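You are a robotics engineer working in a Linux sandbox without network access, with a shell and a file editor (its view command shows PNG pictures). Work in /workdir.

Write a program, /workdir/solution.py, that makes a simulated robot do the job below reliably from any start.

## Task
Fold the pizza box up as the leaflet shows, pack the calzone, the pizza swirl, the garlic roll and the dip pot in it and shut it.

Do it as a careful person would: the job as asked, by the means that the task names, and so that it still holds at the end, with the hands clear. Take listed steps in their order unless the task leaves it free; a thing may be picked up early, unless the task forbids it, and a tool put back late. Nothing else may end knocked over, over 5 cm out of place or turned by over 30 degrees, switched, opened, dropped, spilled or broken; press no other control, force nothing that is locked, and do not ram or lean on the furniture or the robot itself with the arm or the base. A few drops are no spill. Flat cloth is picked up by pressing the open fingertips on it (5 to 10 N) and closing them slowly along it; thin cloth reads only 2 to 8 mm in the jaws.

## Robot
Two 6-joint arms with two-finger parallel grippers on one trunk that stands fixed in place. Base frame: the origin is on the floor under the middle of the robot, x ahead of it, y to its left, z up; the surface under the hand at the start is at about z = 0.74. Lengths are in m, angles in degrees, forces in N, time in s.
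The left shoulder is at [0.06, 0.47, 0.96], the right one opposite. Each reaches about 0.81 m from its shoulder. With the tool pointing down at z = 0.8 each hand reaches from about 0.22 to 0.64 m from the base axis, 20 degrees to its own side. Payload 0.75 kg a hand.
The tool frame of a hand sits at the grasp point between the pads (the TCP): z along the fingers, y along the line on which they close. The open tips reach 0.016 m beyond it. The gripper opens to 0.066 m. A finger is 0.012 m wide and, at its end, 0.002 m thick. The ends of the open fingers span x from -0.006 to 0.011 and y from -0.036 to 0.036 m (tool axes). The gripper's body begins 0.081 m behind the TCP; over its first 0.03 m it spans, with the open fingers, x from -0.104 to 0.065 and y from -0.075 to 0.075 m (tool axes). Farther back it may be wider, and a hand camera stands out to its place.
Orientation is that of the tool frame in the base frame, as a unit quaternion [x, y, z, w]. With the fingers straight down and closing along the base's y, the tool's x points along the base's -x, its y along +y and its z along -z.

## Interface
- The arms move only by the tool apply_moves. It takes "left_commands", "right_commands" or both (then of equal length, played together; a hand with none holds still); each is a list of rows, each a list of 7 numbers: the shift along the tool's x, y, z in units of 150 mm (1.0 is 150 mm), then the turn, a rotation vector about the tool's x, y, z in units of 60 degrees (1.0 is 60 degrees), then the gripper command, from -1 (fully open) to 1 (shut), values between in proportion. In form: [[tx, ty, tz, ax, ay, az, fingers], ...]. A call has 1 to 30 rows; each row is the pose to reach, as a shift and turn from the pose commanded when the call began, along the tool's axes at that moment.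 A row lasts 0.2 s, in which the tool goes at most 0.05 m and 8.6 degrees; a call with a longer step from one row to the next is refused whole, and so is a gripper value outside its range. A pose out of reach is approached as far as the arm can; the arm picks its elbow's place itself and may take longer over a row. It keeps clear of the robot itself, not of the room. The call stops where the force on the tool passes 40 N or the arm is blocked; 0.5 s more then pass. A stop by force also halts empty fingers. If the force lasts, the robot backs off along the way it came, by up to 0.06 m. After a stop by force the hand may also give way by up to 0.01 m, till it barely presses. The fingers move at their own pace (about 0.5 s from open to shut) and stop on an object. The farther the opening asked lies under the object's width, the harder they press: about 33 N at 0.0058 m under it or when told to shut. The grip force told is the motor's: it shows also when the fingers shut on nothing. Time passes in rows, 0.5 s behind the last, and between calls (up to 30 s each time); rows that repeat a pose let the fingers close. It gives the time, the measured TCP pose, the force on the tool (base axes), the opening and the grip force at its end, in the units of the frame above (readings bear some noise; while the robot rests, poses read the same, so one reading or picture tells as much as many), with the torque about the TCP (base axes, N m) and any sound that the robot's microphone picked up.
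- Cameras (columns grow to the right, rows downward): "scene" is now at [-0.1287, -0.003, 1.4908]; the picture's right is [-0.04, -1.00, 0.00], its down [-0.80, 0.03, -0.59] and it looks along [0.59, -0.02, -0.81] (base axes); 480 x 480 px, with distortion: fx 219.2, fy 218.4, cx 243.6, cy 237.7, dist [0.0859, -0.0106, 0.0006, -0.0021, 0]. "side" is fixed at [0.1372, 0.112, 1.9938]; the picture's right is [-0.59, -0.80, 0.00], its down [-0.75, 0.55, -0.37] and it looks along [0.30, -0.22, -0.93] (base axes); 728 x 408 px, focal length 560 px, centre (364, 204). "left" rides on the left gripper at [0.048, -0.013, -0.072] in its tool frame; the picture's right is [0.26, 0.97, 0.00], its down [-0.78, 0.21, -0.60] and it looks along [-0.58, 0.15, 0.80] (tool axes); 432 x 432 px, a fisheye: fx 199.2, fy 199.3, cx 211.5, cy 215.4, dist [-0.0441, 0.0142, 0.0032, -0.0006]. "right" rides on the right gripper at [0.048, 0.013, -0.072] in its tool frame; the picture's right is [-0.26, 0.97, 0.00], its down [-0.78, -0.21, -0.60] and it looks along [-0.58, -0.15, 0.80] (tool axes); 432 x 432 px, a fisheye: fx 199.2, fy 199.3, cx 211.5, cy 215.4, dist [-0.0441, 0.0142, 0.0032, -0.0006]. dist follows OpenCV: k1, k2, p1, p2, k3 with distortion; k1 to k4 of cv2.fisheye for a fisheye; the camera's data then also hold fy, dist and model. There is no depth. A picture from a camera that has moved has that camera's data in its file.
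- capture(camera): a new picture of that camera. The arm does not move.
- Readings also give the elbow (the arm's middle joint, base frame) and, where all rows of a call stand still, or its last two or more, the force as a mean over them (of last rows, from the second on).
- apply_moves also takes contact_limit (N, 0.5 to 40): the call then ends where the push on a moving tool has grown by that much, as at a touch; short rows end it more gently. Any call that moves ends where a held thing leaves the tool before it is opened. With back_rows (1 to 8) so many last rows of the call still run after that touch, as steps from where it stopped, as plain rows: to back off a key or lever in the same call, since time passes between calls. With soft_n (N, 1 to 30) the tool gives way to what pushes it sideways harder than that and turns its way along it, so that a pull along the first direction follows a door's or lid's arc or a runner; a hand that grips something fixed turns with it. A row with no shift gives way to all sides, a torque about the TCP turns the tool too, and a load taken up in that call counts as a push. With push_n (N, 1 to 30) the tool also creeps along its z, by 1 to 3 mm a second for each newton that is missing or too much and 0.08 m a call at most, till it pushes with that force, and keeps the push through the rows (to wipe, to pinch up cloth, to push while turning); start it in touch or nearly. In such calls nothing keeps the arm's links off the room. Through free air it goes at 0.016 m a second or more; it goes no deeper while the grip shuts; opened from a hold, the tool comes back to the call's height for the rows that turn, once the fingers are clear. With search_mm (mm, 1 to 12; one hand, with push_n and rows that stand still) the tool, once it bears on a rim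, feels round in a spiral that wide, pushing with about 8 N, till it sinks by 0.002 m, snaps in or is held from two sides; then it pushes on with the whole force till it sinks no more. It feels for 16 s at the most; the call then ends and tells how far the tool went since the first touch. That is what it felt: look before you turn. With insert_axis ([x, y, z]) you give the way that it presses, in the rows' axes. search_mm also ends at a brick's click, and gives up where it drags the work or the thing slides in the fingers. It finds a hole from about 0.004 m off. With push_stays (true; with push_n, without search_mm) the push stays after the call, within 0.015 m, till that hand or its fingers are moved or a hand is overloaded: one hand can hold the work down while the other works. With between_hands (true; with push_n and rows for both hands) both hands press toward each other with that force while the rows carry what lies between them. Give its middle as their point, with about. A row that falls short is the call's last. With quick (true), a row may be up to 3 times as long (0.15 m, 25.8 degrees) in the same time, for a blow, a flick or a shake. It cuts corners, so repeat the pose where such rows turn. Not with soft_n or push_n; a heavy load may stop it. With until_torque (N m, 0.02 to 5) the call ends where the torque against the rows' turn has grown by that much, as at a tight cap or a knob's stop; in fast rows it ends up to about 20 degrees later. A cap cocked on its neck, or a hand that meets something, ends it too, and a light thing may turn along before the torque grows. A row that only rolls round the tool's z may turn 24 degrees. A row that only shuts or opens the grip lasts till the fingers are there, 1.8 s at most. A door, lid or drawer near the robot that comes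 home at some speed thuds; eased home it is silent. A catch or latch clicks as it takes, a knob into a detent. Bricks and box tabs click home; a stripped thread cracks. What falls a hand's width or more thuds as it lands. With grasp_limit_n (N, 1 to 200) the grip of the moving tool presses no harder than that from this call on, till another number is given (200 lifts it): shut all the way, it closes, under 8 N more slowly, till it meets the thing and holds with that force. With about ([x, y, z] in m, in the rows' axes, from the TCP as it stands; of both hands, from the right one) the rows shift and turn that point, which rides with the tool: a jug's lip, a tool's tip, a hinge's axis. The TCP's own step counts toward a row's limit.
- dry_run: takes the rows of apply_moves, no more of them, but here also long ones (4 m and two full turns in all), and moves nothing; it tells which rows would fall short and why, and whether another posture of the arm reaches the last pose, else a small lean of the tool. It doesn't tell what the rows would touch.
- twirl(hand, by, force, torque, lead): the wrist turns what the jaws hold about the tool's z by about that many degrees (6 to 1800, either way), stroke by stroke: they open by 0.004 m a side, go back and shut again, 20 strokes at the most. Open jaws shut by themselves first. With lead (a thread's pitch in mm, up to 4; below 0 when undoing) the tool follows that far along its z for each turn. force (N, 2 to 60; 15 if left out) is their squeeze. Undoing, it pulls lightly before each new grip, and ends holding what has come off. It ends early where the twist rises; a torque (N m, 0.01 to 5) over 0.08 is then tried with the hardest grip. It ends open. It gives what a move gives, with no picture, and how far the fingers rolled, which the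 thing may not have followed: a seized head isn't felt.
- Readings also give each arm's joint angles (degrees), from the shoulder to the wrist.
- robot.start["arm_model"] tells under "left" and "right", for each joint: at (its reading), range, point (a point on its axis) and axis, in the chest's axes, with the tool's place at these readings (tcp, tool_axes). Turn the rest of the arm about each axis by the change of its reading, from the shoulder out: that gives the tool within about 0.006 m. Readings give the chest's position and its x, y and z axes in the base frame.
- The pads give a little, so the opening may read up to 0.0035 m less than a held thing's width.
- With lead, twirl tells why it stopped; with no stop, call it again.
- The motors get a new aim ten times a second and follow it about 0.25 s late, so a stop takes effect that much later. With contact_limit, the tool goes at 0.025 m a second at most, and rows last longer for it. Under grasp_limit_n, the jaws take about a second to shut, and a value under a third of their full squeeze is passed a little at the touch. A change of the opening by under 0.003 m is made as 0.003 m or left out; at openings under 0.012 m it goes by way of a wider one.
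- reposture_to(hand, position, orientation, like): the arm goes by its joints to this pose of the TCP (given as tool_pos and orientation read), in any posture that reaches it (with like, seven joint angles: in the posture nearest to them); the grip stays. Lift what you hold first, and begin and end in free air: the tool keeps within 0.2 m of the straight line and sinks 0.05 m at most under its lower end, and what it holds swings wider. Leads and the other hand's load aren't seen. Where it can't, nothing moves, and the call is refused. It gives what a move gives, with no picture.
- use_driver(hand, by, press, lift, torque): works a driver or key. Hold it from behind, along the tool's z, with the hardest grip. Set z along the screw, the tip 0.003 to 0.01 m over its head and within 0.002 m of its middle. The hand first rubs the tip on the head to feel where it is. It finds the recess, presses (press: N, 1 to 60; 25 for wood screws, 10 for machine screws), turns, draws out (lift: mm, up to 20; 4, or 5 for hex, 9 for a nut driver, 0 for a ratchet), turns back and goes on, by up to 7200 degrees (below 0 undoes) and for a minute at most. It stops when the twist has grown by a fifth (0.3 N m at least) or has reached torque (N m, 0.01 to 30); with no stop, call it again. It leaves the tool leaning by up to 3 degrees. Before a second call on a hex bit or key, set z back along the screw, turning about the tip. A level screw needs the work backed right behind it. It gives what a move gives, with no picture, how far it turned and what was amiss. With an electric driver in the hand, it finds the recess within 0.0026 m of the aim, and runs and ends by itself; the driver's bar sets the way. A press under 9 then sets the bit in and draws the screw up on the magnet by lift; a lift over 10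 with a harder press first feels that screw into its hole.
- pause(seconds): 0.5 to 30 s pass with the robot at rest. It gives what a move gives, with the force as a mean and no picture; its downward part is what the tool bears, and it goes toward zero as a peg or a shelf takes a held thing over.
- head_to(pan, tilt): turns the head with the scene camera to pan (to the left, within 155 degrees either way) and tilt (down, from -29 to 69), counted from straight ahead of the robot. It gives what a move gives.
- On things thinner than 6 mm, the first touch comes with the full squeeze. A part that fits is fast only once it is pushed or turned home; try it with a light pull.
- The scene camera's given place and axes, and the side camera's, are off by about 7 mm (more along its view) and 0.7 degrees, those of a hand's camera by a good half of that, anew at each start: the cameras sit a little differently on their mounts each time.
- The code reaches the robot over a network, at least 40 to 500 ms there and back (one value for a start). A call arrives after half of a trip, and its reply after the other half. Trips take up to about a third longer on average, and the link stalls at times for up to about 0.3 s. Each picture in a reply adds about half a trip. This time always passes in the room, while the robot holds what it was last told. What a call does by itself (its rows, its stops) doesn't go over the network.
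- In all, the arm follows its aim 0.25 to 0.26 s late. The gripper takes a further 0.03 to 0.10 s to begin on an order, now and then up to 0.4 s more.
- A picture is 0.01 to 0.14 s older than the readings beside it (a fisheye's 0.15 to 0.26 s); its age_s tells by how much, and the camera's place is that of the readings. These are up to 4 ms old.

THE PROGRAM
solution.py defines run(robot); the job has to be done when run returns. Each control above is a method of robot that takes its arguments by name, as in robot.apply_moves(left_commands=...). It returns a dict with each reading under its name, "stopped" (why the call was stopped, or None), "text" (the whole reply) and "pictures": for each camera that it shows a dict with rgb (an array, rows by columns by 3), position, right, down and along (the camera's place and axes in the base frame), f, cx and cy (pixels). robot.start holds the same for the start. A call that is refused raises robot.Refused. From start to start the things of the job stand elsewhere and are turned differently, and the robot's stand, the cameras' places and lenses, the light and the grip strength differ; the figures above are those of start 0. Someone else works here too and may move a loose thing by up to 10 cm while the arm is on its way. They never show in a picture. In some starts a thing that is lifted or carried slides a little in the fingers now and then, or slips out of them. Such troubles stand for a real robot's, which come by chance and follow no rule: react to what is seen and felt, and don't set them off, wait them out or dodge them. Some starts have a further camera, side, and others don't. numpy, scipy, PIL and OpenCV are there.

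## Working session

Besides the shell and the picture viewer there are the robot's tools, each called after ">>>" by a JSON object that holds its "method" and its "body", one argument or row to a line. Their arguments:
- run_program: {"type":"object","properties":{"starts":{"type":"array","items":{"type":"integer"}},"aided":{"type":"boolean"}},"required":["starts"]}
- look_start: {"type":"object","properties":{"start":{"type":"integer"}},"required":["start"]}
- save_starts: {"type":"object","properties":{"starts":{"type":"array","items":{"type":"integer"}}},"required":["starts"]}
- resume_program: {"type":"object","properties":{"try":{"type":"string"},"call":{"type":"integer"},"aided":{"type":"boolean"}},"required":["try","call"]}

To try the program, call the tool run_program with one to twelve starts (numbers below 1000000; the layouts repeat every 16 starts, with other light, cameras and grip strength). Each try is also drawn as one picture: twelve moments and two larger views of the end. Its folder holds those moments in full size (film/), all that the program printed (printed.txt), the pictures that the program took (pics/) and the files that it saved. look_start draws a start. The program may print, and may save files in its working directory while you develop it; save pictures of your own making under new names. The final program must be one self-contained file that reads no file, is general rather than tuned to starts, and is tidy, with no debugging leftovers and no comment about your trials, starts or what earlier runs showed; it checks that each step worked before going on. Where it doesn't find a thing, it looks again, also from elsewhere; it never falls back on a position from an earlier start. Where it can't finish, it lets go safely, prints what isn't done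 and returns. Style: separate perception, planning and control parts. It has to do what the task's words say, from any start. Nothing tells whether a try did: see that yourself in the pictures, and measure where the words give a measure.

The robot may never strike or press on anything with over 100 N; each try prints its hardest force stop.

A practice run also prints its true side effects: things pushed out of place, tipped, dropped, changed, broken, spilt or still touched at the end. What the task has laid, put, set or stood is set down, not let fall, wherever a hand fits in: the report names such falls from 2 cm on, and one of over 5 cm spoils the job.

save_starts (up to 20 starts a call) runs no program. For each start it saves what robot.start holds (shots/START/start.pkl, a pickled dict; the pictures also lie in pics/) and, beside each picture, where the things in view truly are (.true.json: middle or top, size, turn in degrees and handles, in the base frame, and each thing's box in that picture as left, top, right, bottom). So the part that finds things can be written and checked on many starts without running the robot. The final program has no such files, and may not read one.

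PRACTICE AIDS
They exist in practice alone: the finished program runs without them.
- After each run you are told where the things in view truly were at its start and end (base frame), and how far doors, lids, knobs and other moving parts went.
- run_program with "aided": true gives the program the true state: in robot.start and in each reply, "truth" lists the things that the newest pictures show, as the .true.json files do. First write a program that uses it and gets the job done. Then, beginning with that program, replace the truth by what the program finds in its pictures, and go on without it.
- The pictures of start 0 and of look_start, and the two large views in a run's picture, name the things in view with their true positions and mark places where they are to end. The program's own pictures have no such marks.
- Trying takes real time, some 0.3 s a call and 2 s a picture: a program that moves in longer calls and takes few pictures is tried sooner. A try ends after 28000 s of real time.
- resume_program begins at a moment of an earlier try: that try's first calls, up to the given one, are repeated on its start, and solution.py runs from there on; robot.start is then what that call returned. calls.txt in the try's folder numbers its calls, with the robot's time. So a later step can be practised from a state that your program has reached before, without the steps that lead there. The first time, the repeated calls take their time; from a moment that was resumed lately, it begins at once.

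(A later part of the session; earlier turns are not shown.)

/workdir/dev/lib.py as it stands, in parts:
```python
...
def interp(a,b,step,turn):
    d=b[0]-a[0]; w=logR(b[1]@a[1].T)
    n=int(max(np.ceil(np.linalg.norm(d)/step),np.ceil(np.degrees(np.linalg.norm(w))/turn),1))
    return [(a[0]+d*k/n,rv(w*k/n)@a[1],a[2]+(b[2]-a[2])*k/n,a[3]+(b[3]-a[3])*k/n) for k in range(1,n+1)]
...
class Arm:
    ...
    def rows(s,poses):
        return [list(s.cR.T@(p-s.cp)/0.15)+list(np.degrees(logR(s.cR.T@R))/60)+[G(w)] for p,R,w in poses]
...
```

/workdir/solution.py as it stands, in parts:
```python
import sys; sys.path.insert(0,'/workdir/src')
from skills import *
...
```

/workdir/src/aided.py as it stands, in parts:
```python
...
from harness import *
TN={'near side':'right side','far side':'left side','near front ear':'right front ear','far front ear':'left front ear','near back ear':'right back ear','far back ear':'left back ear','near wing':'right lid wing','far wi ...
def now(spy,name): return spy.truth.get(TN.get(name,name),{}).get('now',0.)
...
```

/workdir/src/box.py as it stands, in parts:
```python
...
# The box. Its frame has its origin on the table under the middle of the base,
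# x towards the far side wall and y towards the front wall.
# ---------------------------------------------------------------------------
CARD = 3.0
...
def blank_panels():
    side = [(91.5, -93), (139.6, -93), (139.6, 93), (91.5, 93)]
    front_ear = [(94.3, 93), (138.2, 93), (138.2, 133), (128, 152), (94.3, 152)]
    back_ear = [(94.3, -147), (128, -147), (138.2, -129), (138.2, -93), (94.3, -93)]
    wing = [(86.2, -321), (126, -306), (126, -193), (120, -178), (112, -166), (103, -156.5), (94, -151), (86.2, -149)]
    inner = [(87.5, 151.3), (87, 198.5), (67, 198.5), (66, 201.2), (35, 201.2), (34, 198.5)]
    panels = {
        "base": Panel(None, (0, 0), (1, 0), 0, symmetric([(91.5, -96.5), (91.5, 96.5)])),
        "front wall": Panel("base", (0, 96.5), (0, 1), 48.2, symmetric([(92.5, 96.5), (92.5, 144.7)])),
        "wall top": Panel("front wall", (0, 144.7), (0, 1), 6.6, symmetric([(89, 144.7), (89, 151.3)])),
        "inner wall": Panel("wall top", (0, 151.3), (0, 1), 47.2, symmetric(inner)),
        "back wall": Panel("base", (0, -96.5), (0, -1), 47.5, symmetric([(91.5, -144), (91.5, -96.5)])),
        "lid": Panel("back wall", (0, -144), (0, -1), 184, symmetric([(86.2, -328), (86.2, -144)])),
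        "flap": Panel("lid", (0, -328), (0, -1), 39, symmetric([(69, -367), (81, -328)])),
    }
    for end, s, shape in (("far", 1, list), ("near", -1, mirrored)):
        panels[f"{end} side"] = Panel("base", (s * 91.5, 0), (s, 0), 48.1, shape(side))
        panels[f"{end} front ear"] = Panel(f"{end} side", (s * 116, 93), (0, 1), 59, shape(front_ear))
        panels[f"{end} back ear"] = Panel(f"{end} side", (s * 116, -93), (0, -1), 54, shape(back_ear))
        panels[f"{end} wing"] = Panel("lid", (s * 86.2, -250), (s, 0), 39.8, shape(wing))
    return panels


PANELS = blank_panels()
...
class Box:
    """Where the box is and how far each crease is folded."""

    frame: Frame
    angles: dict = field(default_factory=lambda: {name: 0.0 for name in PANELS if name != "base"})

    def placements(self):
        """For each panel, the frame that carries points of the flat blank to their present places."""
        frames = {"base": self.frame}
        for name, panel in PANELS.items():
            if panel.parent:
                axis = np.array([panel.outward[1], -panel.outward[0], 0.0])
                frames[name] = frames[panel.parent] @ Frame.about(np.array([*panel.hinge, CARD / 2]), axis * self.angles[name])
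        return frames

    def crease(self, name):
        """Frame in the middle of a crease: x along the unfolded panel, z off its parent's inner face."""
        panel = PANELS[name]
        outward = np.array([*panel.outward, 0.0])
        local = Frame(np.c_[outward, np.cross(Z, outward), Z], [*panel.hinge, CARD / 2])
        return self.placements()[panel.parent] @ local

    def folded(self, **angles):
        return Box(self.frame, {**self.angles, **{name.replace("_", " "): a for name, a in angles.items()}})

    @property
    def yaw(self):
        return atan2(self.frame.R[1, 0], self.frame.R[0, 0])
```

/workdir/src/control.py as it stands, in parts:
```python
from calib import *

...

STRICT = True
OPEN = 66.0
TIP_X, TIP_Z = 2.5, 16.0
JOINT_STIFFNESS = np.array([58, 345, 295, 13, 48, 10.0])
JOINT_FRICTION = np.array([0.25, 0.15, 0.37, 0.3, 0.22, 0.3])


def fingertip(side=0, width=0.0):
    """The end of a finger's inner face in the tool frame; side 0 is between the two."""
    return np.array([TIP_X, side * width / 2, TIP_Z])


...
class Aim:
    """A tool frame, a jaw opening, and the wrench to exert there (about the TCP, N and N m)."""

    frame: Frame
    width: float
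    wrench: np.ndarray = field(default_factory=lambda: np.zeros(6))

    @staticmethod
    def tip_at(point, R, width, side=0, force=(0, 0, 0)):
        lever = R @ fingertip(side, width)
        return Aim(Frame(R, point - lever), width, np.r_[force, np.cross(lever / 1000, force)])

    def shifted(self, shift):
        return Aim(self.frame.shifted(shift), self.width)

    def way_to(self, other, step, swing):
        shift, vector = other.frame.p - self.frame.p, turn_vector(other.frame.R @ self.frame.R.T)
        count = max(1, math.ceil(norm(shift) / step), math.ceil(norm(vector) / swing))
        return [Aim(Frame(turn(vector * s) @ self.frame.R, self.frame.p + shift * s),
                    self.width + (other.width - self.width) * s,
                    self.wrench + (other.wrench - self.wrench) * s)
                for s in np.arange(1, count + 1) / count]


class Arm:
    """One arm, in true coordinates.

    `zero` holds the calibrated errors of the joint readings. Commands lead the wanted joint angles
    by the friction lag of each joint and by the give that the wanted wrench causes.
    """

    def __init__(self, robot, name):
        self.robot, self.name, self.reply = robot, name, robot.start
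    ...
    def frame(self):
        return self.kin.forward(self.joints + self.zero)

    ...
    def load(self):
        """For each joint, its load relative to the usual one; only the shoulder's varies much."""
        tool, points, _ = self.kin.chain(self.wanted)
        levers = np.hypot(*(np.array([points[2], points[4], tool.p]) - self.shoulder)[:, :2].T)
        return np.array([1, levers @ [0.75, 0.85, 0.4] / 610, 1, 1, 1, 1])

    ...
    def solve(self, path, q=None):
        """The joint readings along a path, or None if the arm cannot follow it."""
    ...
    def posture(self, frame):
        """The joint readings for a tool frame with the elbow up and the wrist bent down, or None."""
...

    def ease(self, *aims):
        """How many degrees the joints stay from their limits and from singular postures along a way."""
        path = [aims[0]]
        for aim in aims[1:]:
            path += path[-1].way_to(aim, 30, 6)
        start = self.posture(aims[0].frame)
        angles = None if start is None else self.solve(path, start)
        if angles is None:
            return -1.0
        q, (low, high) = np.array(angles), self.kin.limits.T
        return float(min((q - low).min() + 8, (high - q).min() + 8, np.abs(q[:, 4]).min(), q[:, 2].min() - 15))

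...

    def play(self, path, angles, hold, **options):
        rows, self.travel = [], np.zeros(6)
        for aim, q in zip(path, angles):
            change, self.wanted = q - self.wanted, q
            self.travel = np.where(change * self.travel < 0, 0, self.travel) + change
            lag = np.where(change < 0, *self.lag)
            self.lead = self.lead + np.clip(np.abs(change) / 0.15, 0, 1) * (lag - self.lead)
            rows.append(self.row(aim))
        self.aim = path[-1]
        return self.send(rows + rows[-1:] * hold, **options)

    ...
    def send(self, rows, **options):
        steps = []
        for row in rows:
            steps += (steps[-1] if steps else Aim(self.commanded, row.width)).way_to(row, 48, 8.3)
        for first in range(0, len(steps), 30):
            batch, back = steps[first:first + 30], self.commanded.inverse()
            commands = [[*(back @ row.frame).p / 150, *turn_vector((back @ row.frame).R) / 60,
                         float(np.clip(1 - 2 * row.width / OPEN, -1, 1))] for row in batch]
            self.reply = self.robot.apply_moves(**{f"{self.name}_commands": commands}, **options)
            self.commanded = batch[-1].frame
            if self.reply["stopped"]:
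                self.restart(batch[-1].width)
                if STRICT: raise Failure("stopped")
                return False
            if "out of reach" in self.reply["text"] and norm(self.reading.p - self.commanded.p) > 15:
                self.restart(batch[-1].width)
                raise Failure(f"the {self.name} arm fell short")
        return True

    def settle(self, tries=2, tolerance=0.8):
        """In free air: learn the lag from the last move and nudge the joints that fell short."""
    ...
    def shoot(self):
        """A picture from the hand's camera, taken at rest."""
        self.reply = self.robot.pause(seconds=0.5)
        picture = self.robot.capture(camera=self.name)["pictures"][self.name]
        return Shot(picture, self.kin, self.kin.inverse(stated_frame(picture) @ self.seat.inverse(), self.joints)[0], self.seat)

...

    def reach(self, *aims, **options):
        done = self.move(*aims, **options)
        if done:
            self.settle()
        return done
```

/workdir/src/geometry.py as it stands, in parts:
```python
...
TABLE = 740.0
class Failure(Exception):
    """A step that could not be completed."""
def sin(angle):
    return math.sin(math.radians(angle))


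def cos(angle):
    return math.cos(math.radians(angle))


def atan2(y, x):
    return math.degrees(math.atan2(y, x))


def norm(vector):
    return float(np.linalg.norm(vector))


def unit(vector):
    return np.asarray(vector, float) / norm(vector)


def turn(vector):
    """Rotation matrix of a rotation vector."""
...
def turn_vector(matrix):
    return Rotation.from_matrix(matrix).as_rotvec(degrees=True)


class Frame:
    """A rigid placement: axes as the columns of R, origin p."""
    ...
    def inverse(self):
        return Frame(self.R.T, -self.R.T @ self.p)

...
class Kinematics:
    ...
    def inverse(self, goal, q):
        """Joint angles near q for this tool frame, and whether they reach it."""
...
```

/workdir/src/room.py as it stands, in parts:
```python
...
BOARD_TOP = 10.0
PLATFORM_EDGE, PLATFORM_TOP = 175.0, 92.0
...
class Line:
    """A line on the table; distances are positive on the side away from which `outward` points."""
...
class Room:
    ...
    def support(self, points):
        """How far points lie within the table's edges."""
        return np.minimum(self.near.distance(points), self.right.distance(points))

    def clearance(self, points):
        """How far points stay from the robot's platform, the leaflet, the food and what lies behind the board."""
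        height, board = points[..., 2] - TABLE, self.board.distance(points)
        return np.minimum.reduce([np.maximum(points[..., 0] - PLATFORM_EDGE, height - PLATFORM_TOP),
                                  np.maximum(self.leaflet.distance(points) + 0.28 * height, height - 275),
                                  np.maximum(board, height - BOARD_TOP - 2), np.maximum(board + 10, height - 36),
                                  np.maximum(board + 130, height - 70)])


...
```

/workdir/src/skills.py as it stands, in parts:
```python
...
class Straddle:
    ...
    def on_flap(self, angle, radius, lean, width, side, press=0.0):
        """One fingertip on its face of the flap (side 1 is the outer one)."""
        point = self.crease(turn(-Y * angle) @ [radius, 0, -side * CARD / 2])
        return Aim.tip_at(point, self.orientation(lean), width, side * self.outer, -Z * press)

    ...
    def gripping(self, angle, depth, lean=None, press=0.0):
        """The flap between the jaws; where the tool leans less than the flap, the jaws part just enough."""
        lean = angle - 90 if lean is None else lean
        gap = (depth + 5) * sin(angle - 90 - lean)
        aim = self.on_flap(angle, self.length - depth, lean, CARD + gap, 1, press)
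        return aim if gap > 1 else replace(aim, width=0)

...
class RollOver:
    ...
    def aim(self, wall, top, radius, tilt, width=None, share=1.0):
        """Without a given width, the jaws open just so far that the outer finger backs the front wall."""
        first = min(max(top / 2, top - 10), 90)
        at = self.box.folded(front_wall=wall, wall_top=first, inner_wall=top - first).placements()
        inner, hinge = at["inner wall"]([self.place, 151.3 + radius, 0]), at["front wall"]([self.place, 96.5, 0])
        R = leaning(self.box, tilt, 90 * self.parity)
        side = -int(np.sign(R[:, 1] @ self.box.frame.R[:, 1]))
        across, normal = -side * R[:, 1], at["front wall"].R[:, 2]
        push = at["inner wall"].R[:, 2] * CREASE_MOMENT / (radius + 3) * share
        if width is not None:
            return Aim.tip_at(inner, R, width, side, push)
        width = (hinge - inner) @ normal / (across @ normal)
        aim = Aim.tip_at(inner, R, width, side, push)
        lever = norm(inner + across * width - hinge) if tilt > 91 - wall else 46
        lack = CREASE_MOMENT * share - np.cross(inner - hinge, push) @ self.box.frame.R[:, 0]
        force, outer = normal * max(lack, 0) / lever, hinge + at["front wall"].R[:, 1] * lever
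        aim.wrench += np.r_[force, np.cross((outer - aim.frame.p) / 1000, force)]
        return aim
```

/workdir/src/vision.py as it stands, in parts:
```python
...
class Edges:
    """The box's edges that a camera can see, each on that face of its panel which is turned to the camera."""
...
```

```bash
cd /workdir; mkdir -p src_v1 && cp src/*.py src_v1/; cat > src/plans.py <<'E'
from room import *

# ---------------------------------------------------------------------------
# Planning: the tool's poses in each manoeuvre
# ---------------------------------------------------------------------------

OPEN = 66.0
DOWN = np.diag([-1.0, 1.0, -1.0])
CREASE_MOMENT = 140.0
HAND = np.array([(x, y, z) for x in (-28, 28) for y in (-75, 75) for z in (-81, -125)]
                + [(-104, y, z) for y in (-22, 22) for z in (-81, -125)]
                + [(65, y, z) for y in (-20, 20) for z in (-60, -100)]
                + [(x, y, -225) for x in (-40, 40) for y in (-40, 40)], float)


def fingertip(side=0, width=0.0):
    """The end of a finger's inner face in the tool frame; side 0 is between the two."""
    return np.array([2.5, side * width / 2, 16.0])


@dataclass
class Aim:
    """A tool frame, a jaw opening, and the wrench to exert there (about the TCP, N and N m)."""

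    frame: Frame
    width: float
    wrench: np.ndarray = field(default_factory=lambda: np.zeros(6))

    @staticmethod
    def tip_at(point, R, width, side=0, force=(0, 0, 0)):
        return Aim(Frame(R, point - R @ fingertip(side, width)), width).pushing(force, point)

    def pushing(self, force, point=None):
        lever = self.frame.R @ fingertip() if point is None else point - self.frame.p
        return replace(self, wrench=self.wrench + np.r_[force, np.cross(lever / 1000, force)])

    def shifted(self, shift):
        return Aim(self.frame.shifted(shift), self.width)

    def backed(self, distance):
        return self.shifted(-distance * self.frame.R[:, 2])

    def opened(self, width):
        return Aim(self.frame, width)

    def hull(self):
        fingers = [(2.5, side * (self.width / 2 + out), z) for side in (-1, 1) for out, z in ((2, 16), (30, -45))]
        return self.frame(np.r_[fingers, HAND])

    def way_to(self, other, step, swing):
        shift, vector = other.frame.p - self.frame.p, turn_vector(other.frame.R @ self.frame.R.T)
        count = max(1, math.ceil(norm(shift) / step), math.ceil(norm(vector) / swing))
        return [Aim(Frame(turn(vector * s) @ self.frame.R, self.frame.p + shift * s),
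                    self.width + (other.width - self.width) * s,
                    self.wrench + (other.wrench - self.wrench) * s)
                for s in np.arange(1, count + 1) / count]


def pointing(z, y):
    """Tool axes with the fingers along z, closing along y."""
    z = unit(z)
    y = unit(y - z * (y @ z))
    return np.c_[np.cross(y, z), y, z]


def leaning(box, tilt, roll=0.0):
    """The tool leaning towards the box's front; unrolled, it closes across the box with its camera below."""
    return box.frame.R @ turn(-X * tilt) @ pointing(-Z, X) @ turn(Z * roll)


class Manoeuvre:
    """The poses of one piece of work on a box; `option` is one of the ways in which it can be done."""

    OPTIONS = (0,)

    def __init__(self, box, option, name=None):
        self.box, self.option, self.name = box, option, name

    def poses(self):
        """The aims that the left and the right arm pass through."""
        return [], []

    def footing(self):
        """Points that need the table under them."""
        return []

    def states(self):
        """The shapes that the box takes on the table."""
        return [self.box]


class Slide(Manoeuvre):
    """Both open fingertips of the right hand on the base, to drag the blank."""

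    def aim(self, press=0.0):
        return Aim.tip_at(self.box.frame([0, -10, CARD]), leaning(self.box, 0, 180), OPEN, force=-Z * press)

    def poses(self):
        return [], [self.aim()]


class Straddle(Manoeuvre):
    """The right hand astride a crease, slanted along it: the inner finger on the parent panel's side."""

    OPTIONS = (0, 10, -10, 20, -20)

    def __init__(self, box, option, name, along=0.0):
        super().__init__(box, option, name)
        self.crease, self.length = box.crease(name) @ Frame(p=Y * along), PANELS[name].length
        self.outer = 1 if name.startswith("near") else -1

    def orientation(self, lean):
        return self.crease.R @ turn(-Y * lean) @ turn(-X * self.option) @ pointing(-Z, self.outer * X)

    def standing(self, inside, lean, width, height=0.0, press=0.0, push=0.0, share=0.0):
        """The inner fingertip on the parent panel; the outer one pushes inward and bears a share of the press."""
        point = self.crease([-inside, 0, CARD / 2 + height])
        aim = Aim.tip_at(point, self.orientation(lean), width, -self.outer, -Z * press * (1 - share))
        return aim.pushing(-push * self.crease.R[:, 0] - Z * press * share, aim.frame(fingertip(self.outer, width)))

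    def on_flap(self, angle, radius, lean, width, side, press=0.0):
        """One fingertip on its face of the flap (side 1 is the outer one)."""
        point = self.crease(turn(-Y * angle) @ [radius, 0, -side * CARD / 2])
        return Aim.tip_at(point, self.orientation(lean), width, side * self.outer, -Z * press)

    def gripping(self, angle, depth, lean=None, press=0.0):
        """The flap between the jaws; where the tool leans less than the flap, the jaws part just enough."""
        lean = angle - 90 if lean is None else lean
        gap = (depth + 5) * sin(angle - 90 - lean)
        aim = self.on_flap(angle, self.length - depth, lean, CARD + gap, 1, press)
        return aim if gap > 1 else replace(aim, width=0)

    def hover(self):
        return self.standing(18, 0, OPEN, 100)

    def poses(self):
        return [], [self.gripping(90, 20)]


class Lever(Straddle):
    """Prising a flap off the table."""

    def poses(self):
        return [], [self.hover(), self.standing(18, 0, OPEN), self.standing(18, 16, 60), self.standing(18, 33, 50)]

    def footing(self):
        return [self.crease([-18, 0, 0]), self.crease([self.length + 2, 0, 0])]


class Overfold(Straddle):
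    """Folding a flap far enough past upright for it to spring back to upright."""

    DEPTH, GOAL = 14.0, 146.0

    def way(self):
        return [self.gripping(angle, self.DEPTH, min(angle - 90, 50), 15 * ((angle - 85) / (self.GOAL - 85)) ** 2)
                for angle in np.linspace(90, self.GOAL, 12)]

    def poses(self):
        return [], [self.hover(), self.gripping(80, self.DEPTH)] + self.way()[1::2]

    def footing(self):
        return [self.crease([10, 0, 0])]


class Ear(Manoeuvre):
    """The upright right hand on both faces of an ear, while the left one holds the blank down."""

    OPTIONS = (0,)

    def __init__(self, box, option, name):
        super().__init__(box, option, name)
        crease = box.crease(name)
        self.up = np.sign(crease.R[2, 1])
        self.hinge, self.out = crease([0, self.up * 8.5, 0]), unit(crease.R[:, 0] * [1, 1, 0])
        self.goal = 163.0 if "front" in name else 175.0
        self.anchor = box.frame([-72 if name == "far front ear" else 72, 185, CARD])

    def aim(self, angle, width, roll=0.0, press=0.0):
        along = turn(-Z * self.up * angle) @ self.out
        R = turn(-Z * self.up * roll) @ pointing(-Z, np.cross(along, Z))
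        return Aim.tip_at(self.hinge + along * (PANELS[self.name].length - 17), R, width, force=-Z * press)

    def hold(self):
        return Aim.tip_at(self.anchor, leaning(self.box, 28), 0)

    def poses(self):
        return [self.hold()], [self.aim(angle, 0) for angle in (-40, 0, 45, 90, 135, self.goal)]

    def footing(self):
        return [self.anchor]


class RollOver(Manoeuvre):
    """One left fingertip behind the front wall and the other behind the inner wall, rolling both over the ears."""

    ACROSS = -57.0
    ENTRY = (28, 14, 28, 55, 0, 0)
    KEYS = [(45, 14, 30, 55, 0), (60, 14, 32, 55, 20), (75, 14, 32, 52, 50), (90, 16, 32, 50, 55), (90, 45, 32, 50, 50),
            (90, 70, 32, 42), (90, 90, 33, 25), (90, 105, 34, 10), (90, 120, 35, 0), (90, 140, 37, 0),
            (90, 155, 40, 0), (90, 165, 43, 0), (90, 180, 44, 0)]

    def aim(self, wall, top, radius, tilt, width=None, share=1.0):
        """Without a given width, the jaws open just so far that the outer finger backs the front wall."""
        first = min(max(top / 2, top - 10), 90)
        at = self.box.folded(front_wall=wall, wall_top=first, inner_wall=top - first).placements()
        inner, hinge = at["inner wall"]([self.ACROSS, 151.3 + radius, 0]), at["front wall"]([self.ACROSS, 96.5, 0])
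        R = leaning(self.box, tilt, -90)
        side = -int(np.sign(R[:, 1] @ self.box.frame.R[:, 1]))
        across, normal = -side * R[:, 1], at["front wall"].R[:, 2]
        push = at["inner wall"].R[:, 2] * CREASE_MOMENT / (radius + 3) * share
        if width is not None:
            return Aim.tip_at(inner, R, width, side, push)
        width = (hinge - inner) @ normal / (across @ normal)
        lever = norm(inner + across * width - hinge) if tilt > 91 - wall else 46
        lack = CREASE_MOMENT * share - np.cross(inner - hinge, push) @ self.box.frame.R[:, 0]
        return Aim.tip_at(inner, R, width, side, push).pushing(normal * max(lack, 0) / lever,
                                                               hinge + at["front wall"].R[:, 1] * lever)

    def entry(self):
        first, forward = self.aim(*self.ENTRY), self.box.frame.R[:, 1]
        return [first.shifted(forward * 75 + Z * 20), first.shifted(forward * 45), first.shifted(-Z * 3)]

    def handle(self):
        return Straddle(self.box, 20, "near side", 58)

    def seat(self):
        """Pressing on the wall's top, so that the tabs take."""
        return Aim.tip_at(self.box.frame([-30, 93, 51.5]), leaning(self.box, 25, -90), 0)

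    def poses(self):
        return self.entry() + [self.aim(*key) for key in self.KEYS[::2]] + [self.seat()], [self.handle().gripping(90, 22)]

    def states(self):
        return [self.box.folded(front_wall=45)]


class LidLift(Manoeuvre):
    """The right hand on the flap, creasing the back wall, the lid and the flap, while the left one holds the base."""

    DEPTH = 18.0
    KEYS = [(0, 0, 70), (30, 8, 50), (60, 8, 25), (91, 8, 5), (91, 38, -15), (88, 22, 0), (60, 16, 45), (35, 5, 129), (46, 15, 76)]

    def aim(self, wall, lid, flap):
        return Straddle(self.box.folded(back_wall=wall, lid=lid), 0, "flap").gripping(flap, self.DEPTH)

    def hold(self):
        return Aim.tip_at(self.box.frame([-30, 20, CARD]), leaning(self.box, 38, -90), 0)

    def poses(self):
        return [self.hold()], [self.aim(*key) for key in self.KEYS]


class Closing(Manoeuvre):
    """The right hand pushes the lid over and then backs the box; the left one tucks the flap in."""

    TUCK = [(70, 80), (71, 92), (72, 102), (73, 112), (77, 112), (80, 110)]

    def hold(self):
        return Aim.tip_at(self.box.frame([-35, 93, 51.5]), leaning(self.box, 38, -90), 0)

    def on_lid(self, wall, lid):
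        point = self.box.folded(back_wall=wall, lid=lid).placements()["lid"]([20, -239, 0])
        return Aim.tip_at(point, self.box.frame.R @ turn(X * np.interp(wall, [40, 90], [65, 55])) @ DOWN, 0)

    def backstop(self, gap, rise=0.0):
        return Aim.tip_at(self.box.frame([-15, -98 - gap, 40 + rise]), self.box.frame.R @ turn(X * 50) @ DOWN, 0)

    def corner(self, lid, flap, tilt=None, width=None):
        """One left fingertip on the lid and the other on the flap, or else with the given tilt and opening."""
        at = self.box.folded(back_wall=90, lid=lid, flap=flap).placements()
        upper = at["lid"]([-15, -295, 0])
        if tilt is None:
            span = (at["flap"]([-15, -350, 0]) - upper) @ self.box.frame.R
            tilt, width = atan2(-span[2], span[1]), norm(span)
        R = leaning(self.box, tilt, -90)
        return Aim.tip_at(upper, R, width, int(np.sign(-R[:, 1] @ self.box.frame.R[:, 1])))

    def poses(self):
        left = [self.hold(), self.corner(69, 74, 8, 62).shifted(Z * 40), self.corner(73, 112), self.corner(90, 90, 8, 62)]
        return left, [self.on_lid(*key) for key in ((42, 14), (65, 14), (90, 14), (90, 68))] + [self.backstop(1), self.backstop(30, 40)]


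class Packing(Manoeuvre):
    """The left hand setting the food down; each slot has its place in the box, the tool's heading and its tilt."""

    SLOTS = {"calzone": (40, 26, 0, 20), "pizza swirl": (-38, 38, 10, 20),
             "garlic roll": (-38, -32, 15, 33), "dip pot": (32, -50, 15, 33)}

    def aim(self, food, height, width, tilt=None):
        across, along, heading, most = self.SLOTS[food]
        R = turn(Z * heading) @ leaning(self.box, most if tilt is None else tilt)
        return Aim(Frame(R, self.box.frame([across, along, CARD + height])), width)

    def poses(self):
        return [self.aim(food, height, 56) for food in self.SLOTS for height in (18, 90)], []


# ---------------------------------------------------------------------------
# Planning: where on the table a manoeuvre is done
# ---------------------------------------------------------------------------


class Planner:
    """Rates places for the box, given as rows of x, y and yaw, by the least margin in millimetres that they leave."""

    AMPLE = 25.0

    def __init__(self, room, shoulders):
        self.room, self.shoulders = room, shoulders

    @staticmethod
    def carried(points, places, anchored=True):
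        """Points of a box at the origin, for the box at each place."""
        points, angle = np.reshape(points, (-1, 3)), np.radians(places[:, 2:])
        x = np.cos(angle) * points[:, 0] - np.sin(angle) * points[:, 1] + places[:, :1] * anchored
        y = np.sin(angle) * points[:, 0] + np.cos(angle) * points[:, 1] + places[:, 1:2] * anchored
        return np.stack([x, y, np.broadcast_to(points[:, 2], x.shape)], -1)

    @staticmethod
    def reach(shoulder, wrists, fingers):
        """The margin to the stretched and the folded arm, and to the straight and the fully bent wrist."""
        away = wrists - shoulder
        level, distance = np.hypot(away[..., 0], away[..., 1]), np.linalg.norm(away, axis=-1)
        slope = np.arctan2(away[..., 2], level) - np.arccos(np.clip((distance ** 2 - 3636) / (600 * distance), -1, 1))
        along = np.cos(slope) * (away[..., :2] * fingers[..., :2]).sum(-1) / level + np.sin(slope) * fingers[..., 2]
        bend = np.degrees(np.arccos(np.clip(along, -1, 1)))
        return np.minimum.reduce([585 - distance, distance - 230, 3 * (bend - 7), 3 * (126 - bend)])

    def parts(self, manoeuvre, places):
        corners = [frame(np.c_[PANELS[name].outline, np.zeros(len(PANELS[name].outline))])
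                   for box in manoeuvre.states() for name, frame in box.placements().items()]
        footing = manoeuvre.footing() + [manoeuvre.box.frame([x, y, 0]) for x in (-70, 70) for y in (-140, 70)]
        parts = [self.room.clearance(self.carried(np.vstack(corners), places)) + 5, self.room.support(self.carried(footing, places)) + 10]
        for shoulder, aims in zip(self.shoulders, manoeuvre.poses()):
            if aims:
                parts.append(self.room.clearance(self.carried([aim.hull() for aim in aims], places)) + 5)
                parts.append(self.reach(shoulder, self.carried([aim.backed(200).frame.p for aim in aims], places),
                                        self.carried([aim.frame.R[:, 2] for aim in aims], places, False)))
        return np.array([part.min(1) for part in parts])

    def margins(self, kind, name, box, places):
        """For each option of a kind of manoeuvre, the margin at each place."""
        origin = replace(box, frame=Frame(p=Z * TABLE))
        return np.array([self.parts(kind(origin, option, name), places).min(0) for option in kind.OPTIONS])

    def rate(self, work, box, places):
        return np.min([self.margins(kind, name, box, places).max(0) for kind, name in work], 0)

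    def manoeuvre(self, kind, name, box):
        """The manoeuvre for the box where it is, with the first option that leaves ample margin, or the best."""
        margins = self.margins(kind, name, box, box.place[None])[:, 0]
        return kind(box, kind.OPTIONS[np.minimum(margins, self.AMPLE).argmax()], name)

    def best_place(self, work, box, may_turn=True):
        """The box at the best place for a list of manoeuvres, and the margin there."""
        yaws = np.arange(-36, 37, 6) if may_turn else [box.yaw]
        places = np.stack(np.meshgrid(np.arange(240, 501, 20), np.arange(-380, -39, 20), yaws), -1).reshape(-1, 3)
        for steps in ([7, 7, 2 * may_turn], None):
            margins = self.rate(work, box, places)
            merit = np.minimum(margins, self.AMPLE + 0.3 * (margins - self.AMPLE)) - np.linalg.norm((places - box.place) * [1, 1, 3], axis=1) / 30
            best = merit.argmax()
            if steps:
                places = places[best] + steps * np.stack(np.meshgrid(*[np.arange(-2, 3)] * 3), -1).reshape(-1, 3)
        return box.at(places[best]), margins[best]
E
python - <<'E'
s=open('/workdir/src/box.py').read()
s+='''
    @property
    def place(self):
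        return np.array([*self.frame.p[:2], self.yaw])

    def at(self, place):
        return Box(Frame(turn(Z * place[2]), [*place[:2], TABLE]), self.angles)
'''
open('/workdir/src/box.py','w').write(s)
s=open('/workdir/src/room.py').read()
s=s.replace("np.maximum(points[..., 0] - PLATFORM_EDGE, height - PLATFORM_TOP),","np.maximum(points[..., 0] - PLATFORM_EDGE + 100 * (height < 15), height - PLATFORM_TOP),")
s=s.replace("np.maximum(board, height - BOARD_TOP - 2), np.maximum(board + 10, height - 36),","np.maximum(board, height - 36),")
open('/workdir/src/room.py','w').write(s)
E
cat > /tmp/p1.py <<'E'
import sys,pickle,time; sys.path.insert(0,'/workdir/src')
from plans import *
np.set_printoptions(precision=0,suppress=True,linewidth=200)
R=pickle.load(open('/tmp/rooms.pkl','rb'))
R[5][0].leaflet=Line(np.array([630,-260.]),turn(Z*6)[:2,0]); R[10][0].leaflet=Line(np.array([520,-300.]),turn(Z*5)[:2,0])
SH=[np.array([60,470,960.]),np.array([60,-470,960.])]
up=dict(near_side=90,far_side=90); ears=dict(up,near_front_ear=85,far_front_ear=85,near_back_ear=85,far_back_ear=85); front=dict(ears,front_wall=90,wall_top=81,inner_wall=98)
wings=dict(front,near_wing=90,far_wing=90); lid=dict(wings,back_wall=42,lid=14,flap=74)
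E4=[(Ear,n) for n in('near back ear','far back ear','near front ear','far front ear')]
S={'fL':([(Lever,'far side'),(Slide,None)],{},False),'fO':([(Overfold,'far side')],{},True),'nL':([(Lever,'near side')],dict(far_side=90),True),'nO':([(Overfold,'near side')],dict(far_side=90),True),
'ears':(E4,up,True),'roll':([(RollOver,None)],ears,True),'fW':([(Lever,'far wing'),(Overfold,'far wing')],front,True),'nW':([(Lever,'near wing'),(Overfold,'near wing')],front,True),
'flap':([(Lever,'flap')],wings,True),'lift':([(LidLift,None)],wings,True),'pack':([(Packing,None)],lid,True),'shut':([(Closing,None)],lid,True)}
keys=sys.argv[1].split(',') if len(sys.argv)>1 else list(S)
print('  ',*['%-17s'%k for k in keys])
for s,(r,b) in R.items():
    P=Planner(r,SH); row=[]; t0=time.time()
    for k in keys:
        w,a,t=S[k]; b=Box(b.frame).folded(**a); b,m=P.best_place(w,b,t)
        row.append('%-17s'%('%d,%d,%d:%d'%(*b.place,m)))
        if len(keys)<3: row.append(str(P.parts(w[0][0](replace(b,frame=Frame(p=Z*TABLE)),0,w[0][1]),b.place[None])[:,0]))
    print('%2d'%s,*row,'%.0fs'%(time.time()-t0))
E
python /tmp/p1.py
```

```text
   fL                fO                nL                nO                ears              roll              fW                nW                flap              lift              pack              shut             
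 0 427,-334,9:64     420,-394,2:69     514,-394,-8:90    467,-354,-22:71   440,-273,24:19    360,-140,16:-10   487,-194,-20:94   480,-187,0:66     493,-180,0:116    387,-160,10:26    360,-73,2:7       380,-100,12:18    2s
 1 400,-340,-7:83    393,-360,-6:79    453,-274,-18:89   440,-273,-24:80   393,-253,10:23    334,-153,4:-5     427,-140,-8:82    480,-140,-12:74   480,-153,-16:93   353,-160,10:42    334,-73,4:22      340,-100,4:33     2s
 2 380,-293,1:81     394,-300,-4:72    440,-300,-6:71    433,-333,-8:75    393,-253,10:23    300,-160,0:2      400,-126,-2:77    420,-113,2:68     420,-133,-2:105   353,-160,10:42    340,-67,10:29     347,-80,2:43      2s
 3 360,-180,-9:52    373,-187,-14:55   407,-193,-24:63   414,-193,-24:59   360,-200,-8:9     314,-160,-8:0     367,-114,-10:51   460,-73,-18:38    414,-107,-14:73   333,-160,2:45     340,-67,16:30     347,-80,2:46      2s
 4 367,-187,-12:66   360,-193,-12:58   413,-200,-12:67   420,-213,-12:60   387,-240,4:16     307,-153,0:5      353,-120,4:52     400,-80,0:48      394,-107,-6:93    327,-160,4:49     340,-60,6:32      333,-73,0:49      2s
 5 373,-286,0:83     393,-373,-8:84    447,-373,0:91     440,-387,-4:74    407,-267,16:25    334,-153,4:-5     420,-140,-4:83    440,-127,0:74     427,-140,4:96     347,-160,10:45    334,-73,4:23      326,-107,4:34     2s
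 6 427,-234,-10:55   400,-287,0:58     480,-266,-14:70   447,-294,-14:70   400,-253,10:21    360,-127,10:5     440,-160,-6:82    460,-140,0:59     453,-80,2:98      380,-160,8:27     387,-33,10:32     393,-47,2:47      2s
 7 407,-220,-27:58   400,-240,-16:74   447,-247,-8:89    433,-266,-14:73   407,-267,16:25    334,-153,4:-5     434,-147,-8:86    453,-133,-4:78    453,-140,0:95     347,-160,10:45    334,-73,4:24      340,-100,4:33     2s
 8 346,-234,-8:28    340,-233,0:43     400,-213,-8:31    394,-213,-8:35    367,-207,-6:9     307,-167,-4:-5    367,-127,-10:45   380,-120,0:25     373,-147,0:69     353,-160,4:36     320,-93,8:11      327,-113,2:27     2s
 9 387,-274,-9:85    400,-334,-16:84   460,-340,-8:109   433,-346,-26:86   407,-267,16:25    306,-160,4:-3     407,-120,-2:85    453,-133,-4:78    453,-133,-2:100   340,-160,8:47     340,-67,4:24      333,-94,2:41      2s
10 327,-246,3:38     327,-247,4:36     387,-254,0:24     380,-260,0:30     353,-206,6:6      300,-180,-4:-14   360,-133,-8:37    360,-300,6:33     353,-207,2:65     333,-174,8:36     306,-100,-4:9     313,-127,4:22     2s
11 360,-260,19:45    360,-273,14:50    420,-326,8:51     420,-340,8:53     393,-280,14:18    334,-153,4:-5     380,-287,6:77     380,-293,12:71    380,-214,12:73    353,-160,16:42    327,-80,-4:17     327,-107,4:32     2s
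12 400,-286,-13:81   400,-327,-14:80   447,-286,-22:94   440,-280,-28:83   387,-273,10:11    300,-180,-10:-13  480,-193,-28:85   500,-193,-22:70   467,-207,-20:104  354,-160,4:36     313,-100,8:11     320,-120,6:26     3s
13 333,-180,-5:31    327,-180,0:37     387,-180,-6:25    373,-180,-6:30    347,-187,-4:9     326,-147,2:4      360,-120,-10:42   354,-54,4:18      360,-66,0:66      340,-160,6:45     347,-53,10:37     354,-66,2:49      2s
14 473,-133,-36:58   473,-126,-36:61   487,-174,-26:83   473,-226,-29:70   400,-253,10:21    373,-120,10:6     500,-134,-28:99   433,-153,8:67     460,-40,2:104     400,-147,26:31    387,-26,6:35      400,-26,6:50      3s
15 320,-233,1:33     360,-240,-10:47   400,-253,-20:51   393,-253,-22:51   367,-207,-6:9     300,-173,-2:-9    380,-140,-12:45   407,-127,-8:25    393,-167,-12:72   340,-160,-2:36    313,-100,4:10     320,-120,6:26     3s
```

```bash
cd /workdir; python - <<'E'
s=open('src/plans.py').read()
s=s.replace("    ENTRY = (28, 14, 28, 55, 0, 0)\n","    LIFT = 95.0\n")
s=s.replace('''        first, forward = self.aim(*self.ENTRY), self.box.frame.R[:, 1]
        return [first.shifted(forward * 75 + Z * 20), first.shifted(forward * 45), first.shifted(-Z * 3)]
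''','''        """The shut fingers on their way under the front of the lifted box."""
        return [Aim.tip_at(self.box.frame([self.ACROSS, along, height]), leaning(self.box, 55, -90), 0)
                for along, height in ((245, 85), (215, 68), (183, 68), (163, 67))]
''')
s=s.replace("np.minimum(margins, self.AMPLE + 0.3 * (margins - self.AMPLE)) - np.linalg.norm((places - box.place) * [1, 1, 3], axis=1) / 30",
"np.minimum(margins, 1.8 * self.AMPLE) - np.linalg.norm((places - box.place) * [1, 1, 3], axis=1) / 25")
s=s.replace('''    OPTIONS = (0,)

    def __init__(self, box, option, name):
        super().__init__(box, option, name)
        crease''','''    def __init__(self, box, option, name):
        super().__init__(box, option, name)
        crease''')
s+='''
    def headroom(self, aims, box):
        """For each aim, how far the hand stays from the room and above the box."""
        hulls, frames = np.array([aim.hull() for aim in aims]), box.placements()
        rim = np.vstack([frames[name](Edges.POINT[Edges.PANEL == name][::3]) for name in PANELS])
        apart = hulls[:, :, None] - rim
        over = np.maximum(np.hypot(apart[..., 0], apart[..., 1]) - 35, apart[..., 2]).min(-1)
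        return np.minimum(over, self.room.clearance(hulls)).min(-1)


def calibration_poses(arm, blank, room, count=10):
    """Tool frames from which a hand's camera sees the blank, in postures as unlike each other as can be."""
    random, found = np.random.default_rng(1), []
    along, lean = ((-220, 60), (-30, 30)) if arm.name == "right" else ((-40, 100), (-50, 5))
    for _ in range(20000):
        target = blank.frame([random.uniform(-30, 30), random.uniform(*along), 0])
        R = turn(X * random.uniform(*lean)) @ turn(Y * random.uniform(-30, 25)) @ turn(Z * random.uniform(-150, 150)) @ DOWN
        sight = R @ arm.seat.R[:, 2]
        aim = Aim(Frame(R, target + sight / sight[2] * random.uniform(200, 260) - R @ arm.seat.p), OPEN)
        if (sight[2] < -0.6 and aim.hull()[:, 2].min() > TABLE + 105 and room.clearance(aim.hull()).min() > 60
                and 270 < norm(aim.backed(200).frame.p - arm.shoulder) < 560):
            q = arm.posture(aim.frame)
            if q is not None and 18 < q[4] < 115 and abs(q[3]) < 90 and abs(q[5]) < 160:
                found.append((q, aim))
        if len(found) == 120:
            break
    if len(found) < count:
        raise Failure(f"the {arm.name} hand cannot look at the blank")
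    postures, chosen = np.array([q for q, _ in found]) / [15, 15, 20, 25, 20, 60], [0]
    while len(chosen) < count:
        chosen.append(int(np.linalg.norm(postures[:, None] - postures[chosen], axis=2).min(1).argmax()))
    return [found[i][1] for i in sorted(chosen, key=lambda i: postures[i, 5])]
'''
open('src/plans.py','w').write(s)

s=open('src/control.py').read()
a=s.index('STRICT = True'); b=s.index('class Arm:')
s=s[:a]+'''JOINT_STIFFNESS = np.array([58, 345, 295, 13, 48, 10.0])
JOINT_FRICTION = np.array([0.25, 0.15, 0.37, 0.3, 0.22, 0.3])


'''+s[b:]
s=s.replace("from calib import *","from plans import *")
a=s.index('    def ease(self'); b=s.index('    def play(self')
s=s[:a]+'''    def flight(self, aim, start):
        """The aims and joint readings on a way joint by joint, no lower than its lower end; None if out of reach."""
        goal, first = self.posture(aim.frame), self.kin.forward(start + self.zero)
        if goal is None:
            return None
        shares = np.linspace(0, 1, 2 + int(max(np.abs(goal - start).max() / 7, norm(aim.frame.p - first.p) / 40)))[1:]
        angles = [start + (goal - start) * s for s in shares]
        for i, q in enumerate(angles):
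            frame = self.kin.forward(q + self.zero)
            short = min(aim.frame.p[2], first.p[2]) - frame.p[2]
            if short > 5:
                angles[i] = self.kin.inverse(frame.shifted(Z * short), q + self.zero)[0] - self.zero
        return [Aim(self.kin.forward(q + self.zero), aim.width) for q in angles], angles

    def fly(self, aim):
        flight = self.flight(aim, self.wanted)
        if flight is None:
            raise Failure(f"the {self.name} arm cannot reach {np.round(aim.frame.p)}")
        self.play(*flight, 0)

    def move(self, *aims, step=25, swing=6, hold=1, **options):
        """Go through the aims on straight lines."""
        path = []
        for aim in aims:
            path += (path[-1] if path else self.aim).way_to(aim, step, swing)
        angles = self.solve(path)
        if angles is None:
            raise Failure(f"the {self.name} arm cannot reach {np.round(aims[-1].frame.p)}")
        self.play(path, angles, hold, **options)

    def reach(self, *aims, **options):
        """Move to a point in free air and get there exactly."""
        self.move(*aims, **options)
        self.settle()

    def grip(self, width, rows=4, **options):
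        self.move(replace(self.aim, width=width), hold=rows, **options)

    def wait(self, seconds):
        self.reply = self.robot.pause(seconds=seconds)

'''+s[b:]
s=s.replace("        return self.send(rows + rows[-1:] * hold, **options)","        self.send(rows + rows[-1:] * hold, **options)")
s=s.replace('''                if STRICT: raise Failure("stopped")
                return False
''','''                raise Failure(f"the {self.name} arm was stopped: {self.reply['stopped']}")
''').replace('''arm fell short")
        return True
''','''arm fell short")
''')
s=s.replace("        self.reply = self.robot.pause(seconds=0.5)\n","        self.wait(0.5)\n")
s=s[:s.rindex('\n    def reach(self')]
open('src/control.py','w').write(s)
E
rm src/skills.py src/steps.py; tail -25 src/control.py; python /tmp/p1.py roll | head -20
```

```text
        self.travel = np.zeros(6)
        for _ in range(tries):
            frame = self.frame
            if norm(frame.p - self.aim.frame.p) < tolerance and norm(turn_vector(frame.R @ self.aim.frame.R.T)) < 0.4:
                break
            short = self.wanted - self.joints
            lead = self.lead + short
            lead = np.where(short > 0, np.maximum(lead, self.lag[1]), np.minimum(lead, self.lag[0]))
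            self.lead = self.lead + np.clip(np.abs(short) / 0.15, 0, 1) * (lead - self.lead)
            self.send([self.row(self.aim)] * 2)

    def rest(self):
        """Take the lead out of the command, so that the arm does not creep on while it stands."""
        self.lead = self.lag.mean(0)
        self.send([self.row(self.aim)])

    def shoot(self):
        """A picture from the hand's camera, taken at rest."""
        self.wait(0.5)
        picture = self.robot.capture(camera=self.name)["pictures"][self.name]
        return Shot(picture, self.kin, self.kin.inverse(stated_frame(picture) @ self.seat.inverse(), self.joints)[0], self.seat)

    def view(self):
        shot = self.shoot()
        return View(shot.picture, shot.frame(self.zero, self.mount))
   roll             
 0 386,-127,4:-2     [21. 33. -3. -2. 54. 57.] 0s
 1 414,-113,-8:-2    [18. 96. -3. -3. 63. 48.] 0s
 2 320,-140,0:14     [47. 23. 14. 14. 23. 30.] 0s
 3 320,-140,2:13     [51. 33. 14. 13. 23. 33.] 0s
 4 320,-140,-10:14   [42. 24. 14. 17. 15. 14.] 0s
 5 400,-120,0:-2     [ 32. 120.  -3.  -2.  64.  55.] 0s
 6 386,-107,2:14     [55. 42. 14. 16. 52. 55.] 0s
 7 374,-133,-20:-2   [26. 44. -3. -3. 23. 20.] 0s
 8 320,-160,-8:-2    [42.  4. -3. -2. 19. 17.] 0s
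 9 313,-147,2:9      [43. 30. 10.  9. 23. 23.] 0s
10 334,-153,-2:-2    [29. 45. -3. -2. 23. 31.] 0s
11 307,-153,8:2      [27.  7.  3.  2. 23. 18.] 0s
12 360,-140,-14:-2   [10. 42. -3. -1. 23. 21.] 0s
13 320,-140,-6:14    [48. 18. 14. 16. 21. 20.] 0s
14 373,-100,4:25     [91. 26. 26. 28. 42. 54.] 0s
15 313,-160,-2:-2    [42. 20. -3. -1. 19. 12.] 0s
```

```bash
cd /workdir; python - <<'E'
import sys; sys.path.insert(0,'src')
from plans import *
np.set_printoptions(precision=0,suppress=True,linewidth=200)
b=Box(Frame(p=Z*TABLE)); m=RollOver(b,0)
for k,a in zip(['e']*4+m.KEYS,m.entry()+[m.aim(*k) for k in m.KEYS]):
    h=a.hull()-Z*TABLE; low=h[h[:,2]<62]
    print(k,round(a.width),np.unique(low[:,1:].round(),axis=0).tolist(),'wrist',a.backed(200).frame.p-Z*TABLE)
E
```

```text
e 0 [] wrist [-54. 422. 209.]
e 0 [] wrist [-54. 392. 192.]
e 0 [] wrist [-54. 360. 192.]
e 0 [[285.0, 61.0]] wrist [-54. 340. 191.]
(45, 14, 30, 55, 0) 0 [[274.0, 60.0]] wrist [-54. 328. 190.]
(60, 14, 32, 55, 20) 20 [[146.0, 62.0]] wrist [-54. 316. 195.]
(75, 14, 32, 52, 50) 50 [[144.0, 46.0], [209.0, 61.0]] wrist [-54. 298. 200.]
(90, 16, 32, 50, 55) 55 [[125.0, 44.0], [190.0, 62.0]] wrist [-54. 271. 205.]
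(90, 45, 32, 50, 50) 50 [[105.0, 39.0], [169.0, 57.0]] wrist [-54. 253. 198.]
(90, 70, 32, 42) 49 [[99.0, 31.0], [161.0, 58.0]] wrist [-54. 224. 209.]
(90, 90, 33, 25) 45 [[55.0, 53.0], [100.0, 32.0]] wrist [-54. 169. 239.]
(90, 105, 34, 10) 42 [[55.0, 43.0], [100.0, 35.0]] wrist [-54. 115. 251.]
(90, 120, 35, 0) 39 [[57.0, 33.0], [100.0, 33.0]] wrist [-54.  78. 249.]
(90, 140, 37, 0) 33 [[63.0, 22.0], [100.0, 22.0]] wrist [-54.  81. 238.]
(90, 155, 40, 0) 26 [[70.0, 14.0], [100.0, 14.0]] wrist [-54.  85. 230.]
(90, 165, 43, 0) 21 [[75.0, 9.0], [100.0, 9.0]] wrist [-54.  88. 225.]
(90, 180, 44, 0) 10 [[86.0, 6.0], [100.0, 6.0]] wrist [-54.  93. 222.]
```

```bash
cd /workdir; python - <<'E'
s=open('src/plans.py').read()
s=s.replace("leaning(self.box, 55, -90), 0)\n                for along, height in ((245, 85), (215, 68), (183, 68), (163, 67))]","leaning(self.box, 48, -90), 0)\n                for along, height in ((245, 85), (212, 72), (183, 68), (163, 67))]")
s=s.replace("[(45, 14, 30, 55, 0), (60, 14, 32, 55, 20), (75, 14, 32, 52, 50)","[(45, 14, 30, 50, 0), (60, 14, 32, 52, 20), (75, 14, 32, 52, 50)")
open('src/plans.py','w').write(s)
s=open('src/room.py').read()
s=s.replace("np.maximum(board + 130, height - 70)","np.maximum(board + 140, height - 66)")
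open('src/room.py','w').write(s)
E
python /tmp/p1.py roll | head -20
```

```text
   roll             
 0 367,-120,-2:14    [17. 14. 15. 14. 27. 42.] 0s
 1 360,-120,-8:16    [20. 42. 16. 18. 23. 30.] 0s
 2 373,-107,2:20     [42. 73. 20. 22. 41. 51.] 0s
 3 354,-120,-10:20   [42. 47. 20. 20. 23. 26.] 0s
 4 326,-127,2:23     [44. 51. 27. 23. 23. 35.] 0s
 5 374,-113,2:16     [27. 92. 16. 16. 42. 51.] 0s
 6 373,-100,4:25     [46. 27. 26. 28. 42. 54.] 0s
 7 346,-127,-16:16   [21. 24. 16. 17. 23. 16.] 0s
 8 313,-140,0:16     [32. 16. 16. 17. 22. 28.] 0s
 9 347,-120,-2:20    [42. 62. 20. 23. 23. 35.] 0s
10 320,-140,-2:14    [16. 31. 15. 15. 23. 27.] 0s
11 313,-140,0:16     [35. 17. 20. 17. 22. 28.] 0s
12 320,-140,-4:15    [21. 24. 15. 16. 23. 23.] 0s
13 327,-127,-4:23    [51. 29. 27. 25. 23. 26.] 0s
14 400,-80,-4:33     [71. 48. 33. 33. 56. 52.] 0s
15 313,-140,-2:16    [22. 21. 16. 18. 19. 25.] 0s
```

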